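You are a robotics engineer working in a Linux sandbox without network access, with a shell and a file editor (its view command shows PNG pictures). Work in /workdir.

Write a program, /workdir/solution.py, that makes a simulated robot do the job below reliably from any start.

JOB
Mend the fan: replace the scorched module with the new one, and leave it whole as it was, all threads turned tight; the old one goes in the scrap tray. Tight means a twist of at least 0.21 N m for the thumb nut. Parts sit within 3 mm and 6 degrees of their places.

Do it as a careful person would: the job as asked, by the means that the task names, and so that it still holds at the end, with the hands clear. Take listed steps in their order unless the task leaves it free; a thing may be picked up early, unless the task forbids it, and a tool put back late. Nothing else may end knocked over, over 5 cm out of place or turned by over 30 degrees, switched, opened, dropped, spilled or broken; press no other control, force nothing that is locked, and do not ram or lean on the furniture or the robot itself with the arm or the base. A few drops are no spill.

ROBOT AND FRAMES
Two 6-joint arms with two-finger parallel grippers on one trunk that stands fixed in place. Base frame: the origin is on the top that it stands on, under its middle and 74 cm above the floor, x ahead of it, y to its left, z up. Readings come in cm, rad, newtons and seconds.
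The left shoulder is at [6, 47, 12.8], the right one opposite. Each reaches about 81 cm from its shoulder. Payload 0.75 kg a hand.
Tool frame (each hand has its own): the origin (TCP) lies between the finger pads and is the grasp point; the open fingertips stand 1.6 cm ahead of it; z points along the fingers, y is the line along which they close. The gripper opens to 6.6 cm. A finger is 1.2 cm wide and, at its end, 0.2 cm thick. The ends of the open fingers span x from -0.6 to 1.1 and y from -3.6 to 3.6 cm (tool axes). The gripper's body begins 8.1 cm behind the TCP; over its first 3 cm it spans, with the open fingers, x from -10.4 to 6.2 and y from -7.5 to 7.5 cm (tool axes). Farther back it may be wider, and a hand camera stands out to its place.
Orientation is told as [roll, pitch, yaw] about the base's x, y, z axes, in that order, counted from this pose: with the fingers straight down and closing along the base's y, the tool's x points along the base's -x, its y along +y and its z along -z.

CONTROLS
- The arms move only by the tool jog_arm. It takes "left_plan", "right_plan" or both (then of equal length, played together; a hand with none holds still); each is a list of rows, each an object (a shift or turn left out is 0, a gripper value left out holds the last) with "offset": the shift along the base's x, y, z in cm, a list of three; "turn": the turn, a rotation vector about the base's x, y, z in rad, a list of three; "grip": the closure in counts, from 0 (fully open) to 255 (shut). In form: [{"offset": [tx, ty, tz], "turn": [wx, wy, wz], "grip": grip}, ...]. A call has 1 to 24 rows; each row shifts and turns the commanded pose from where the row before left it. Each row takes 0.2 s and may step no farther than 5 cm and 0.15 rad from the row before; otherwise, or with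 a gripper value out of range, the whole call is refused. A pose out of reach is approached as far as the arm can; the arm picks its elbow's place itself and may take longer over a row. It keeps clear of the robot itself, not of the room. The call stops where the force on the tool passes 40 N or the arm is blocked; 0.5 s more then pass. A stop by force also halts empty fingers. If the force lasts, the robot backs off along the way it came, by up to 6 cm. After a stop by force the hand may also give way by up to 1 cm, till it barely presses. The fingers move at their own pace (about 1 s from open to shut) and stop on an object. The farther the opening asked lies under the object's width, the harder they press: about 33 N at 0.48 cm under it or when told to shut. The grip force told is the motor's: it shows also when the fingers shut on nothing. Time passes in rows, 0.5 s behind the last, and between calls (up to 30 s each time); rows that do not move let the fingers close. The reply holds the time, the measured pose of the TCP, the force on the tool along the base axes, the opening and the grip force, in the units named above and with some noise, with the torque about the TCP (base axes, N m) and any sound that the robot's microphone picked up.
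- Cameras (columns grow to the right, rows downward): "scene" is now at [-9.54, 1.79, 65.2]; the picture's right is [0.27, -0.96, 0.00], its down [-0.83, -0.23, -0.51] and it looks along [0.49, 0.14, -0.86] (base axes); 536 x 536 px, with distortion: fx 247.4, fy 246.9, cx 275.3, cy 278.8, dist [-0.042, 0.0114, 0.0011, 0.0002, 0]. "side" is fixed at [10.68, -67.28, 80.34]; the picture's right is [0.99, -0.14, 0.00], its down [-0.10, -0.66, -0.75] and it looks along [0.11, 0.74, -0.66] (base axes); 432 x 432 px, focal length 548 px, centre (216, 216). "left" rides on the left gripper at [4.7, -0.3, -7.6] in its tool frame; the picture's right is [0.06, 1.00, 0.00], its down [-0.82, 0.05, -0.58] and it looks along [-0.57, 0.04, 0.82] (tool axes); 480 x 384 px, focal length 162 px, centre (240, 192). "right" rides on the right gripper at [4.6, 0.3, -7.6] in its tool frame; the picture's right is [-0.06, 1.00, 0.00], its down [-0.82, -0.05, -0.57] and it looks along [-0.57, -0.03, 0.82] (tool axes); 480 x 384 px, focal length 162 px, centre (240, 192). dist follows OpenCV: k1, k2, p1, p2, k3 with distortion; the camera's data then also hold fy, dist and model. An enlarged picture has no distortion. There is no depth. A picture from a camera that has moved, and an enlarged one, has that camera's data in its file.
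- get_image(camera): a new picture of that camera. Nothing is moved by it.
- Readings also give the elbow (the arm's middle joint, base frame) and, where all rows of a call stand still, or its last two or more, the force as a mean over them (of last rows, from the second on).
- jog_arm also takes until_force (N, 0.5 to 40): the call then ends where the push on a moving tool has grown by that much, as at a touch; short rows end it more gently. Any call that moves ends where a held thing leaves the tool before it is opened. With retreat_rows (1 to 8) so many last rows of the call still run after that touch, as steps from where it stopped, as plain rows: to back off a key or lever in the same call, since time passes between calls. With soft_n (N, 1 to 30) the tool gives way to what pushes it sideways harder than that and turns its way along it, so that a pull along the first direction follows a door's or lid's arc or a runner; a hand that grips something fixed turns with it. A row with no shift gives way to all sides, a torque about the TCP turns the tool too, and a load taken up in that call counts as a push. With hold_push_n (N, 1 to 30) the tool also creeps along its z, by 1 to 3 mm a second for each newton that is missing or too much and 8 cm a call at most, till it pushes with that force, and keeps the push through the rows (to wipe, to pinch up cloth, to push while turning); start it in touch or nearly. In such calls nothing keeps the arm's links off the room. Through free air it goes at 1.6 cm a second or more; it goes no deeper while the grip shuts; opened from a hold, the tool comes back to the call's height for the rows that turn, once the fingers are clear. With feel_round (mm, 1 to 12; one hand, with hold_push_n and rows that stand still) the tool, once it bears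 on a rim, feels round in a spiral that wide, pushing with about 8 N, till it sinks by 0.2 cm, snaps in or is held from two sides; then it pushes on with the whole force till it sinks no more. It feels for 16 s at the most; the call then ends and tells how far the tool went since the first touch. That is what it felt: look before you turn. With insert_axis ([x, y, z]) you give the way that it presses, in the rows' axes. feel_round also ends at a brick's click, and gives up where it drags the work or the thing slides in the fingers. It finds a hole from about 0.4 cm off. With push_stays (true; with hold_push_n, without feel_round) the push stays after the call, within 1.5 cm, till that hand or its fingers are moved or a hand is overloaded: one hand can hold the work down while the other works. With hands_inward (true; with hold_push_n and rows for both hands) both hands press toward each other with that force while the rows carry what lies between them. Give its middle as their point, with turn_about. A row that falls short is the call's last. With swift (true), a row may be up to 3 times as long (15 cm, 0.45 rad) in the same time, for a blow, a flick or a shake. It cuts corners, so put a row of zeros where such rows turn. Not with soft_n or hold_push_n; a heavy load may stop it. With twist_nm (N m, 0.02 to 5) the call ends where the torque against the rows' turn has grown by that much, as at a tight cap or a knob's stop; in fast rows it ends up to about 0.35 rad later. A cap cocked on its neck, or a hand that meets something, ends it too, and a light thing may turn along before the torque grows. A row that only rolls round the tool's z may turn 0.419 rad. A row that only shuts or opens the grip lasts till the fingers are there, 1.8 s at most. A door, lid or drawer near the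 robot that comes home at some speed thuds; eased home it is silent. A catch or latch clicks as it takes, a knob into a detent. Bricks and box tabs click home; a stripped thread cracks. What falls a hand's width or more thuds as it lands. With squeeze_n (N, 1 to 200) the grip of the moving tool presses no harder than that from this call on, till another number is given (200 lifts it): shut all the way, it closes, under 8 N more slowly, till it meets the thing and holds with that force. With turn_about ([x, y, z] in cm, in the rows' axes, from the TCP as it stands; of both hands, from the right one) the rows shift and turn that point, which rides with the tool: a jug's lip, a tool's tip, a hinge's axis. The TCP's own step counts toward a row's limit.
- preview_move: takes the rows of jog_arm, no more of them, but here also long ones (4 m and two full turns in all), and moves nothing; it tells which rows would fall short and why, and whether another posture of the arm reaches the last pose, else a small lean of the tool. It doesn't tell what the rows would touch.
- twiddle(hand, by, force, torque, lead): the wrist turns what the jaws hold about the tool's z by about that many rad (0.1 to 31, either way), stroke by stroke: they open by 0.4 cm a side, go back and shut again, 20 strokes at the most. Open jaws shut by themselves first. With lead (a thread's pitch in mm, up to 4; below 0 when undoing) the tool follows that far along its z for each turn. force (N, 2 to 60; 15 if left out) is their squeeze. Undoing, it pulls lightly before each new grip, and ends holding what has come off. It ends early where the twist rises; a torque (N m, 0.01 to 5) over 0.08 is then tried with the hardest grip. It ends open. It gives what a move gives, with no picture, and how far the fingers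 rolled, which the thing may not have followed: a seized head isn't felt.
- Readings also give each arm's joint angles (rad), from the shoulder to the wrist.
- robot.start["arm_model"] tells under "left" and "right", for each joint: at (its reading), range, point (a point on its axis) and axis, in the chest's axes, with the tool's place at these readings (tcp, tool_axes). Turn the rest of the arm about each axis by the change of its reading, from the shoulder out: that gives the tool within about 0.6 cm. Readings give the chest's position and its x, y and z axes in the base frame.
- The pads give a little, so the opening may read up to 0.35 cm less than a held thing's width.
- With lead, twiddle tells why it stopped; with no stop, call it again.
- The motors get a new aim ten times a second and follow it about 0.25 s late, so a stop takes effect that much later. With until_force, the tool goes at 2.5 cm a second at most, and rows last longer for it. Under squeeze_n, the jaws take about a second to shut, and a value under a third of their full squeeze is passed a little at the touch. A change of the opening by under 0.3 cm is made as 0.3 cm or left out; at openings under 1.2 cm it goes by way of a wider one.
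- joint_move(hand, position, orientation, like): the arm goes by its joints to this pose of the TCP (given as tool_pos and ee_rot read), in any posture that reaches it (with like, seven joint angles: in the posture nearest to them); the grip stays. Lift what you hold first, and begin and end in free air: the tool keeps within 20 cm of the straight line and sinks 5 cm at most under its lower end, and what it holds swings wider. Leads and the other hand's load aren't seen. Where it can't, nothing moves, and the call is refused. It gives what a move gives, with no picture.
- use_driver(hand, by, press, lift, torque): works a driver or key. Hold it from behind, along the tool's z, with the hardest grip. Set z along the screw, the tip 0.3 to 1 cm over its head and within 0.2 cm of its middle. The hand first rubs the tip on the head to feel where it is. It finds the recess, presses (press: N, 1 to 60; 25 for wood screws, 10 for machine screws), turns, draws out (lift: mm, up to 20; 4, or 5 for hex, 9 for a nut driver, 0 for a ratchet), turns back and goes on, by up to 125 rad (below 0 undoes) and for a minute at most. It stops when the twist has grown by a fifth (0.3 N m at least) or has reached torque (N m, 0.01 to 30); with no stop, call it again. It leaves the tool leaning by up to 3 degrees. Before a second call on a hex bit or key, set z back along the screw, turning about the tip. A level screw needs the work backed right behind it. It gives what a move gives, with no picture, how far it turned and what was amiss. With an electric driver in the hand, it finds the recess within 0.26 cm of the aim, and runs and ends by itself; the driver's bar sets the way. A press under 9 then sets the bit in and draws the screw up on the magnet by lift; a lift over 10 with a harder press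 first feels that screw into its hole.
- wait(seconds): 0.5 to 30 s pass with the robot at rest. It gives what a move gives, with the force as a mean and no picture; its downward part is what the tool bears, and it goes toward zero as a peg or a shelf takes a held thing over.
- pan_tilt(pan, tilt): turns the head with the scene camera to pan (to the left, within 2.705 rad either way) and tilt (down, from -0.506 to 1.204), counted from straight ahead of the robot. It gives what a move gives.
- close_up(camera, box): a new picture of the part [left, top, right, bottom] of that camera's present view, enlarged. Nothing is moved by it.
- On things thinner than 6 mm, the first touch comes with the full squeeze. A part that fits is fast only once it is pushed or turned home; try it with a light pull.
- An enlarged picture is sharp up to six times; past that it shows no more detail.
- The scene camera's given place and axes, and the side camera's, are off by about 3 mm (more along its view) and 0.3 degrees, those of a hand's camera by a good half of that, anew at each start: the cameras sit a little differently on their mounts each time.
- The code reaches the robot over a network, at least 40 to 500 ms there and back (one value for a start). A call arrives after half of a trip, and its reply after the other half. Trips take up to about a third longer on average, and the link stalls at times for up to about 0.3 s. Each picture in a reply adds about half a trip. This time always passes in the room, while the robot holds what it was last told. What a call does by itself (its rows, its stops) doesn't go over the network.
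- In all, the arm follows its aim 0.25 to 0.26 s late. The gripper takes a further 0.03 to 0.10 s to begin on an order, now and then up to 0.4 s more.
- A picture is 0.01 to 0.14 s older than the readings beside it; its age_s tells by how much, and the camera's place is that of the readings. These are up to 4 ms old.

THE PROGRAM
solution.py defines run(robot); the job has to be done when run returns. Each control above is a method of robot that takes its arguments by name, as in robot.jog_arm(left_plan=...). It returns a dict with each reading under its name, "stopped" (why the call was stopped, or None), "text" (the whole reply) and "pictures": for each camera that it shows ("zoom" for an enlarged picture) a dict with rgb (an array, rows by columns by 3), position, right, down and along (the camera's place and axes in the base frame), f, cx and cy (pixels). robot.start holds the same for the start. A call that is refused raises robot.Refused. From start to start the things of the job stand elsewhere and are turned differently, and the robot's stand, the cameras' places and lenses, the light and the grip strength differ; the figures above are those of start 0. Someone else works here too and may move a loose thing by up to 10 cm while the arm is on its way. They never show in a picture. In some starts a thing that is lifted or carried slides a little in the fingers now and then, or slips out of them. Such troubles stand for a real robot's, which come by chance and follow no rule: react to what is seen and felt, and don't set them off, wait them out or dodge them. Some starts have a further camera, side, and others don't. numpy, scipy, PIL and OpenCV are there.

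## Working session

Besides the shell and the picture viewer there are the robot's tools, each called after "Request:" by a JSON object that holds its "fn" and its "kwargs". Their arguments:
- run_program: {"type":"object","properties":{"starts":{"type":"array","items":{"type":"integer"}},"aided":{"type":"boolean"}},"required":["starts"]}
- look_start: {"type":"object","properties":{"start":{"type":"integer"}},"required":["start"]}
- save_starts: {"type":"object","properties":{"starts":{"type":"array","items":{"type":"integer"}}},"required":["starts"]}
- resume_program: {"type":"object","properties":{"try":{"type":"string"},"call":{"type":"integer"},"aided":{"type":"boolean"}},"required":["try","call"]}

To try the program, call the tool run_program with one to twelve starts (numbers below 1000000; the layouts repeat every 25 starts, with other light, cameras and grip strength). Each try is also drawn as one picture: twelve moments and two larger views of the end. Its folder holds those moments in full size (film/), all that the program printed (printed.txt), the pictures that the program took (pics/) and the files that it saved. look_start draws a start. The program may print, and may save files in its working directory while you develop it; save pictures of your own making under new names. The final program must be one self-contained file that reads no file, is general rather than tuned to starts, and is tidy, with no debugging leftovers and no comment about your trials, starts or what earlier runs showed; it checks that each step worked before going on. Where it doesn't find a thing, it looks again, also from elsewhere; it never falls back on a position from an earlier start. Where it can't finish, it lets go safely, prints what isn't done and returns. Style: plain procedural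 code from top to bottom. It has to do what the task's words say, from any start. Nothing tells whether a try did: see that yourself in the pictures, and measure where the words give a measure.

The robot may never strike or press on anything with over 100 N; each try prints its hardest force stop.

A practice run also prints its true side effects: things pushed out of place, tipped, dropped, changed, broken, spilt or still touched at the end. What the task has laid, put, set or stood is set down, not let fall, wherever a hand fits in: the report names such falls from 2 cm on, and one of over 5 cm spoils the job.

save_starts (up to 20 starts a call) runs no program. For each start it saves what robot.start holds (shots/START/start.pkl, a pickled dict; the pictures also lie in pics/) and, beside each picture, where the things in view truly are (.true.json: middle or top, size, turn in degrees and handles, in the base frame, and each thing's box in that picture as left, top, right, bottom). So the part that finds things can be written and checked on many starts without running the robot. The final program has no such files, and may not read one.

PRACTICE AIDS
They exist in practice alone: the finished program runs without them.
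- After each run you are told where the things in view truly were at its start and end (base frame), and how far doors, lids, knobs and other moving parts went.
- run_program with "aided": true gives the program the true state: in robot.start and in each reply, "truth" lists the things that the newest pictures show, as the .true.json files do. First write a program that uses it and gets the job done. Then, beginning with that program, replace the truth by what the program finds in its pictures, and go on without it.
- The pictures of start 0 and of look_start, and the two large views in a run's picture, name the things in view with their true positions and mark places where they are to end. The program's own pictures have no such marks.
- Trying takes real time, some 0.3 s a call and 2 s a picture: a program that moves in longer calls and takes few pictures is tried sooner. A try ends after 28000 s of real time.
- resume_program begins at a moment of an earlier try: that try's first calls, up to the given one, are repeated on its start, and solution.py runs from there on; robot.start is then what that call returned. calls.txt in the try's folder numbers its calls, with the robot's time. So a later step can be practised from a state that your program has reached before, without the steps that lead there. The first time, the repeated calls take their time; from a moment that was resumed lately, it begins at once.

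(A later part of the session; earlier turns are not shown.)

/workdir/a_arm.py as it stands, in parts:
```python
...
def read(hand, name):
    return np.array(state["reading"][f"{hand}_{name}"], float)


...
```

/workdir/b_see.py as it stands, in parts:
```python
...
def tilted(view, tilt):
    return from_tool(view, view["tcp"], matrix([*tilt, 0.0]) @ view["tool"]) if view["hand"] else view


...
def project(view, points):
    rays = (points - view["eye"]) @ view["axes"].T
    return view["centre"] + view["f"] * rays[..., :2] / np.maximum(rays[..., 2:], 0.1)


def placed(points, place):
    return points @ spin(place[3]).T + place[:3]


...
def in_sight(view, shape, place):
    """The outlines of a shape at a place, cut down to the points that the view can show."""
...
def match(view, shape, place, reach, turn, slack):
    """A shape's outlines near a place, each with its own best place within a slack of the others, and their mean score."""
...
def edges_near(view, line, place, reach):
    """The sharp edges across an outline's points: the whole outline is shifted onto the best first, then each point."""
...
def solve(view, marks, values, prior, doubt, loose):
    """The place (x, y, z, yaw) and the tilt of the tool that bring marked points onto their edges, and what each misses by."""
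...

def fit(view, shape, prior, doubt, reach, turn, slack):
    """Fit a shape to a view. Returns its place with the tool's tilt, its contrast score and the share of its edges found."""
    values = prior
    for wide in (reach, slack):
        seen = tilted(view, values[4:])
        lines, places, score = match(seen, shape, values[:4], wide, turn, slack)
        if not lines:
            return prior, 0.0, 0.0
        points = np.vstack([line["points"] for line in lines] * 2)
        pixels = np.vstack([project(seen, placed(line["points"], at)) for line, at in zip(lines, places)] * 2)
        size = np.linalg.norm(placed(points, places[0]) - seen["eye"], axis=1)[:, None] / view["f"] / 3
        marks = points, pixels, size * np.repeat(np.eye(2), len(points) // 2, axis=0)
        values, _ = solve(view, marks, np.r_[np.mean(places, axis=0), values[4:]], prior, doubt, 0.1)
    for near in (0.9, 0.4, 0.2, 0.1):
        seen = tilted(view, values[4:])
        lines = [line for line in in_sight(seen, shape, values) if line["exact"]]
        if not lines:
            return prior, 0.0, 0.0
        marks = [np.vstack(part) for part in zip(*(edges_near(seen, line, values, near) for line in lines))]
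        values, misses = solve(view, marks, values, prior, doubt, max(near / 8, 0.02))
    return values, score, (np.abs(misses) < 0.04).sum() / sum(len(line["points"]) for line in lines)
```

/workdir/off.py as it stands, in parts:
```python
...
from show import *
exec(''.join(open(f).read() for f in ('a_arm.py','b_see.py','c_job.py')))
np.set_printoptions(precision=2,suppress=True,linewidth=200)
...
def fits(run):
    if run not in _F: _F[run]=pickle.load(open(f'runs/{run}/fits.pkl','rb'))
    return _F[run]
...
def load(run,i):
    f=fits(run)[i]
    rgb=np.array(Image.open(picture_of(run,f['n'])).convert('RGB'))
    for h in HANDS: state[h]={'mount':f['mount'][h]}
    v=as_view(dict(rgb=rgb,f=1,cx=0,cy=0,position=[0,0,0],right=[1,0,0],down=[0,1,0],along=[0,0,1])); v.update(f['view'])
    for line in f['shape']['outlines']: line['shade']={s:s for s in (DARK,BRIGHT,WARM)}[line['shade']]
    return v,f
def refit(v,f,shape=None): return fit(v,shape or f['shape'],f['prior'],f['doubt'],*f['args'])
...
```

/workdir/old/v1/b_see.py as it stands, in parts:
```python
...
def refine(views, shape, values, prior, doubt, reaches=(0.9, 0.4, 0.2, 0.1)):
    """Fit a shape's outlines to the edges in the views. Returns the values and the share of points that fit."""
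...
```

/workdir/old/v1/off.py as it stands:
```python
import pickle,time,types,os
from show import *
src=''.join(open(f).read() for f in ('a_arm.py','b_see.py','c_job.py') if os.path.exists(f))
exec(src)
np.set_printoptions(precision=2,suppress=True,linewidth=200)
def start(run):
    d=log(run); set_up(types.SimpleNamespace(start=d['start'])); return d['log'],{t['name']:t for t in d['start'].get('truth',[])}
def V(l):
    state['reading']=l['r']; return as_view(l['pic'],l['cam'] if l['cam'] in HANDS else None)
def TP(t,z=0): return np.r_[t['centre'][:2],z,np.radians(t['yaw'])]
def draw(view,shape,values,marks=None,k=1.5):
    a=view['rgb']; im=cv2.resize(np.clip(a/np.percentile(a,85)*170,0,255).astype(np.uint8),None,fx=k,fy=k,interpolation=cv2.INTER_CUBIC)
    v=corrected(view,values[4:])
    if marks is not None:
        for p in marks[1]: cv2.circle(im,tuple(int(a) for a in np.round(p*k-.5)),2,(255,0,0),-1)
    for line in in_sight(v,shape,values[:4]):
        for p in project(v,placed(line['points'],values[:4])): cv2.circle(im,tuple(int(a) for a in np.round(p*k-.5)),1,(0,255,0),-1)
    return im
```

View /workdir/v/m.png

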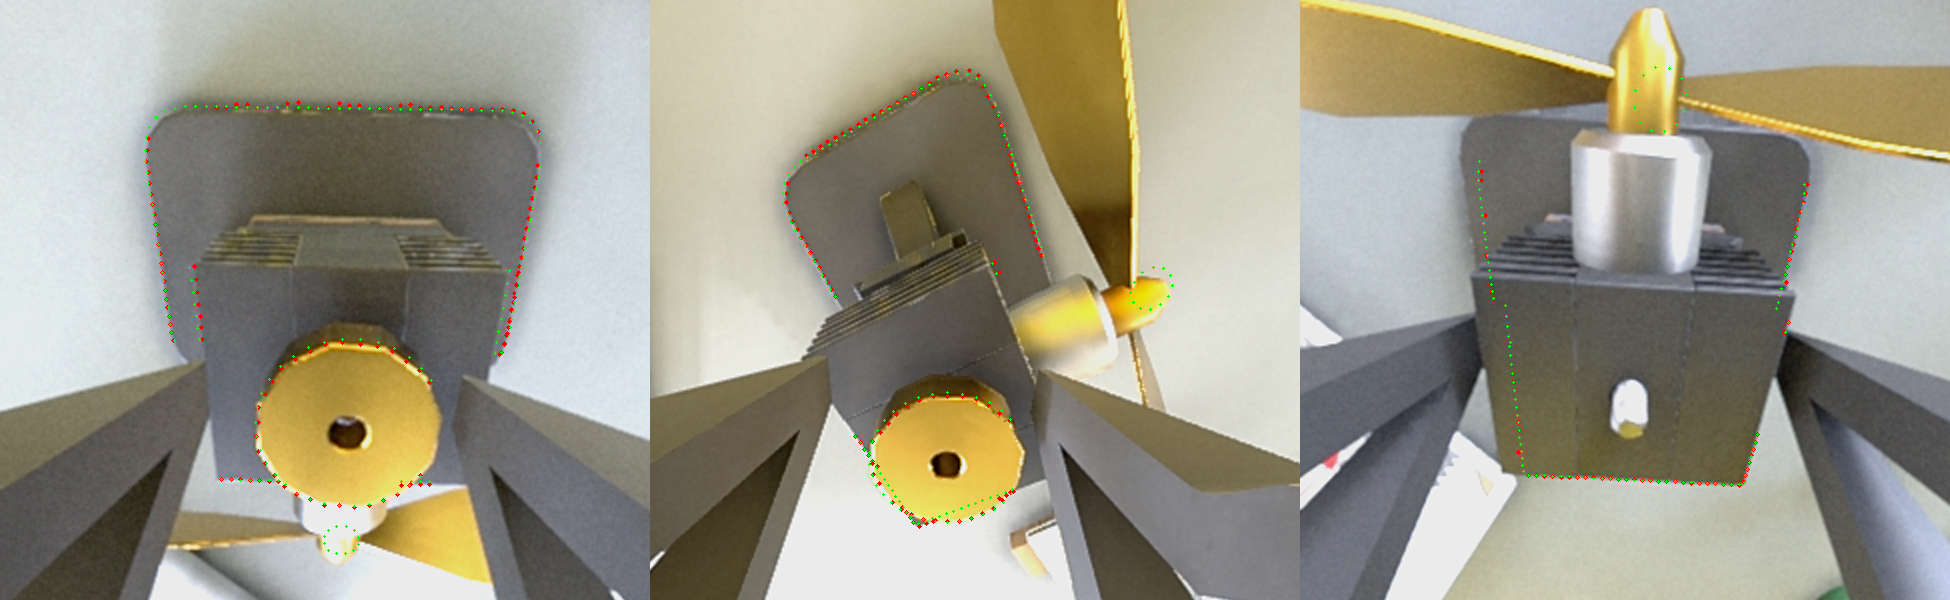

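```bash
cd /workdir && python - <<'E'
s=open('b_see.py').read()
a=s.index('def fit(view')
s=s[:a]+'''def refine(view, shape, values, prior, doubt, reaches):
    """Draw a shape onto the sharp edges, in ever narrower steps. Returns its place and the share of its edges found."""
    for reach in reaches:
        seen = tilted(view, values[4:])
        lines = [line for line in in_sight(seen, shape, values) if line["exact"]]
        if not lines:
            return prior, 0.0
        marks = [np.vstack(part) for part in zip(*(edges_near(seen, line, values, reach) for line in lines))]
        values, misses = solve(view, marks, values, prior, doubt, max(reach / 8, 0.02))
    return values, (np.abs(misses) < 0.04).sum() / sum(len(line["points"]) for line in lines)


def fit(view, shape, prior, doubt, reach, turn, slack):
    """Fit a shape to a view. Returns its place with the tool's tilt, its contrast score and the share of its edges found."""
    values = prior
    for wide in (reach, slack):
        seen = tilted(view, values[4:])
        lines, places, _ = match(seen, shape, values[:4], wide, turn, slack)
        if not lines:
            return prior, 0.0, 0.0
        points = np.vstack([line["points"] for line in lines] * 2)
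        pixels = np.vstack([project(seen, placed(line["points"], at)) for line, at in zip(lines, places)] * 2)
        size = np.linalg.norm(placed(points, places[0]) - seen["eye"], axis=1)[:, None] / view["f"] / 3
        marks = points, pixels, size * np.repeat(np.eye(2), len(points) // 2, axis=0)
        values, _ = solve(view, marks, np.r_[np.mean(places, axis=0), values[4:]], prior, doubt, 0.1)
    values, share = max((refine(view, shape, start, prior, doubt, (0.9, 0.4, 0.2, 0.1)[first:])
                         for start in (values, prior) for first in (0, 1)), key=lambda found: found[1])
    return values, match(tilted(view, values[4:]), shape, values[:4], 0.13, 0.0, 0.13)[2], share
'''
open('b_see.py','w').write(s)
E
cat > refit.py <<'E'
import sys
from off import *
from multiprocessing import Pool
LEAN=float(os.environ.get('LEAN',0))
def one(a):
    v,f=load(*a); t=time.process_time()
    if LEAN and f['doubt'][0]>1 and f['doubt'][4]<LEAN and len(f['shape']['outlines'])>1: f=dict(f,doubt=np.r_[f['doubt'][:4],LEAN,LEAN])
    x,sc,sh=refit(v,f)
    tr=f['truth'].get('stove fan foot'); e=np.r_[x[:2]-tr['centre'][:2],x[2]] if tr else np.ones(3)*9
    return a,f['score'],f['share'],sc,sh,(x-f['values']),time.process_time()-t,len(f['shape']['outlines']),e,x
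if __name__=='__main__':
    runs=[os.path.basename(p) for a in sys.argv[1:] for p in sorted(glob.glob(f'runs/{a}')) if os.path.exists(p+'/fits.pkl')]
    items=[(r,i) for r in runs for i in range(len(fits(r)))]
    R=Pool(os.cpu_count()).map(one,items)
    for a,s0,h0,sc,sh,d,t,n,e,x in R:
        if os.environ.get('ALL') and np.abs(e).max()<3 and a[1]<36: print(a[0][-3:],a[1],n,f'{sc:.2f} {sh:.2f}',e*10,np.degrees(x[4:]))
        elif not os.environ.get('ALL') and (sh<0.62 or sh<h0-0.1): print(a,n,f'{s0:.2f} {h0:.2f} -> {sc:.2f} {sh:.2f}',d[:3]*10,f'{np.degrees(d[3]):.1f}')
    print(len(R),'mean share',np.mean([r[2] for r in R]),'->',np.mean([r[4] for r in R]),'time',np.mean([r[6] for r in R]))
E
ALL=1 LEAN=0.01 OMP_NUM_THREADS=1 python refit.py '016_*'
```

```text
rt0 1 4 0.95 0.81 [ 4.31  1.18 -0.15] [-2.46  2.66]
rt0 2 4 0.98 0.93 [4.6  1.05 1.88] [0.31 0.23]
rt0 3 4 0.93 0.88 [4.37 1.18 1.7 ] [0.2  0.29]
rt0 4 4 0.99 0.91 [5.06 1.95 0.63] [-0.09 -0.1 ]
rt0 5 4 0.92 0.89 [4.54 0.69 1.09] [-0.2 -0. ]
rt0 6 4 0.90 0.95 [4.34 0.41 1.58] [-0.17  0.05]
rt0 7 4 0.92 0.94 [ 4.77 -0.45  1.6 ] [-0.21 -0.06]
rt0 8 4 0.88 0.91 [ 4.57 -0.12  1.35] [-0.23  0.  ]
rt0 9 4 0.91 0.68 [ 4.4  -0.04  2.98] [-0.04  1.06]
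rt0 10 4 0.92 0.94 [4.76 0.36 1.62] [-0.22 -0.05]
rt0 11 4 0.93 0.90 [3.86 0.02 1.57] [-0.22 -0.02]
rt0 12 4 0.87 0.76 [3.89 0.4  1.5 ] [-0.27 -0.06]
rt0 13 4 0.93 0.78 [3.64 0.   1.33] [-0.25  0.02]
rt0 14 4 0.90 0.88 [ 3.79 -0.29  1.66] [-0.23  0.  ]
rt0 15 4 0.90 0.78 [ 3.62 -0.23  1.55] [-0.23  0.02]
rt0 16 3 0.93 0.85 [4.78 1.28 2.06] [-0.   -0.11]
rt0 18 3 0.87 0.88 [5.05 1.29 1.15] [-0.18 -0.1 ]
rt0 19 3 0.86 0.95 [4.34 0.59 1.65] [-0.16  0.12]
rt0 20 3 0.84 0.91 [3.97 0.11 2.18] [-0.17  0.3 ]
rt0 22 2 0.95 0.89 [3.49 1.17 2.21] [-0.26  0.17]
rt0 23 2 0.96 0.90 [2.92 0.49 2.45] [-0.13  0.17]
rt0 24 2 0.94 0.87 [ 2.75 -0.04  2.76] [0.1  0.24]
rt0 32 1 1.00 0.90 [5.55 1.06 7.32] [0. 0.]
rt0 33 1 1.00 0.83 [4.41 1.54 1.44] [0. 0.]
rt0 34 1 1.00 0.85 [4.29 1.6  1.39] [0. 0.]
rt0 35 1 1.00 0.81 [4.52 1.44 1.08] [0. 0.]
t16 1 4 0.95 0.85 [-13.01  -4.19   0.25] [ 2.71 -2.81]
t16 2 4 0.97 0.90 [-14.84  -4.8   -0.53] [ 2.24 -3.27]
t16 3 4 1.00 0.89 [-13.05  -5.06   1.37] [ 0.14 -0.15]
t16 4 4 0.85 0.81 [-12.39  -4.95   1.42] [ 0.35 -0.04]
t16 5 4 0.98 0.94 [-12.47  -4.49   1.35] [0.31 0.24]
t16 6 4 0.92 0.94 [-12.55  -4.63   1.55] [-0.09 -0.16]
t16 7 4 0.89 0.93 [-12.43  -4.34   1.65] [-0.09 -0.1 ]
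t16 8 4 0.88 0.93 [-12.28  -5.18   1.82] [-0.12 -0.1 ]
t16 9 4 0.81 0.93 [-11.58  -4.81   1.9 ] [-0.15 -0.17]
t16 10 4 0.85 0.93 [-12.26  -5.18   1.57] [-0.12 -0.08]
t16 11 4 0.50 0.36 [-12.18  -4.49   0.22] [-0.51 -1.15]
t16 12 4 0.94 0.89 [-11.2   -5.51   1.6 ] [-0.06 -0.04]
t16 13 4 0.92 0.85 [-11.57  -4.65   1.69] [0.03 0.08]
t16 14 4 0.94 0.76 [-11.98  -4.48   1.8 ] [-0.07 -0.25]
t16 15 4 0.50 0.39 [-12.49  -4.86   0.25] [-1.93  0.32]
t16 16 4 0.96 0.66 [-11.39  -5.73   1.31] [-0.73  0.62]
t16 17 4 0.97 0.68 [-11.69  -5.7    1.62] [-0.64  0.67]
t16 18 4 0.96 0.63 [-11.75  -5.82   1.14] [-0.64  0.69]
t16 19 4 0.95 0.68 [-11.37  -5.75   1.38] [-0.71  0.71]
t16 20 4 0.96 0.66 [-11.65  -5.58   1.68] [-0.64  0.62]
t16 21 4 0.96 0.66 [-11.56  -5.43   1.48] [-0.75  0.56]
t16 22 4 0.96 0.70 [-11.8   -5.59   1.38] [-0.71  0.59]
t16 23 4 0.96 0.67 [-11.58  -5.41   1.48] [-0.67  0.65]
t16 24 4 0.95 0.72 [-11.59  -5.55   1.39] [ 0.01 -0.18]
t16 25 4 1.00 0.75 [-12.23  -4.76   1.51] [ 0.01 -0.04]
t16 26 4 0.67 0.73 [-11.73  -5.42   1.96] [-0.3  -0.37]
t16 27 4 0.72 0.78 [-11.14  -5.33   1.56] [-0.17 -0.24]
t16 28 3 0.60 0.89 [-12.22  -3.     2.91] [1.29 0.56]
t16 29 4 0.70 0.70 [-11.67  -4.97   1.91] [-0.02 -0.16]
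t16 30 3 0.69 0.86 [-12.26  -4.03   1.01] [0.46 0.17]
t16 33 3 0.91 0.68 [-15.1    0.39  -0.4 ] [ 0.02 -0.28]
t16 34 3 0.81 0.72 [-15.27   1.07  -0.31] [-0.12 -0.04]
t16 35 3 0.92 0.84 [-14.76   1.12  -0.23] [-0.24  0.19]
141 mean share 0.6073102130164804 -> 0.7794868064705727 time 0.16607095960283683
```

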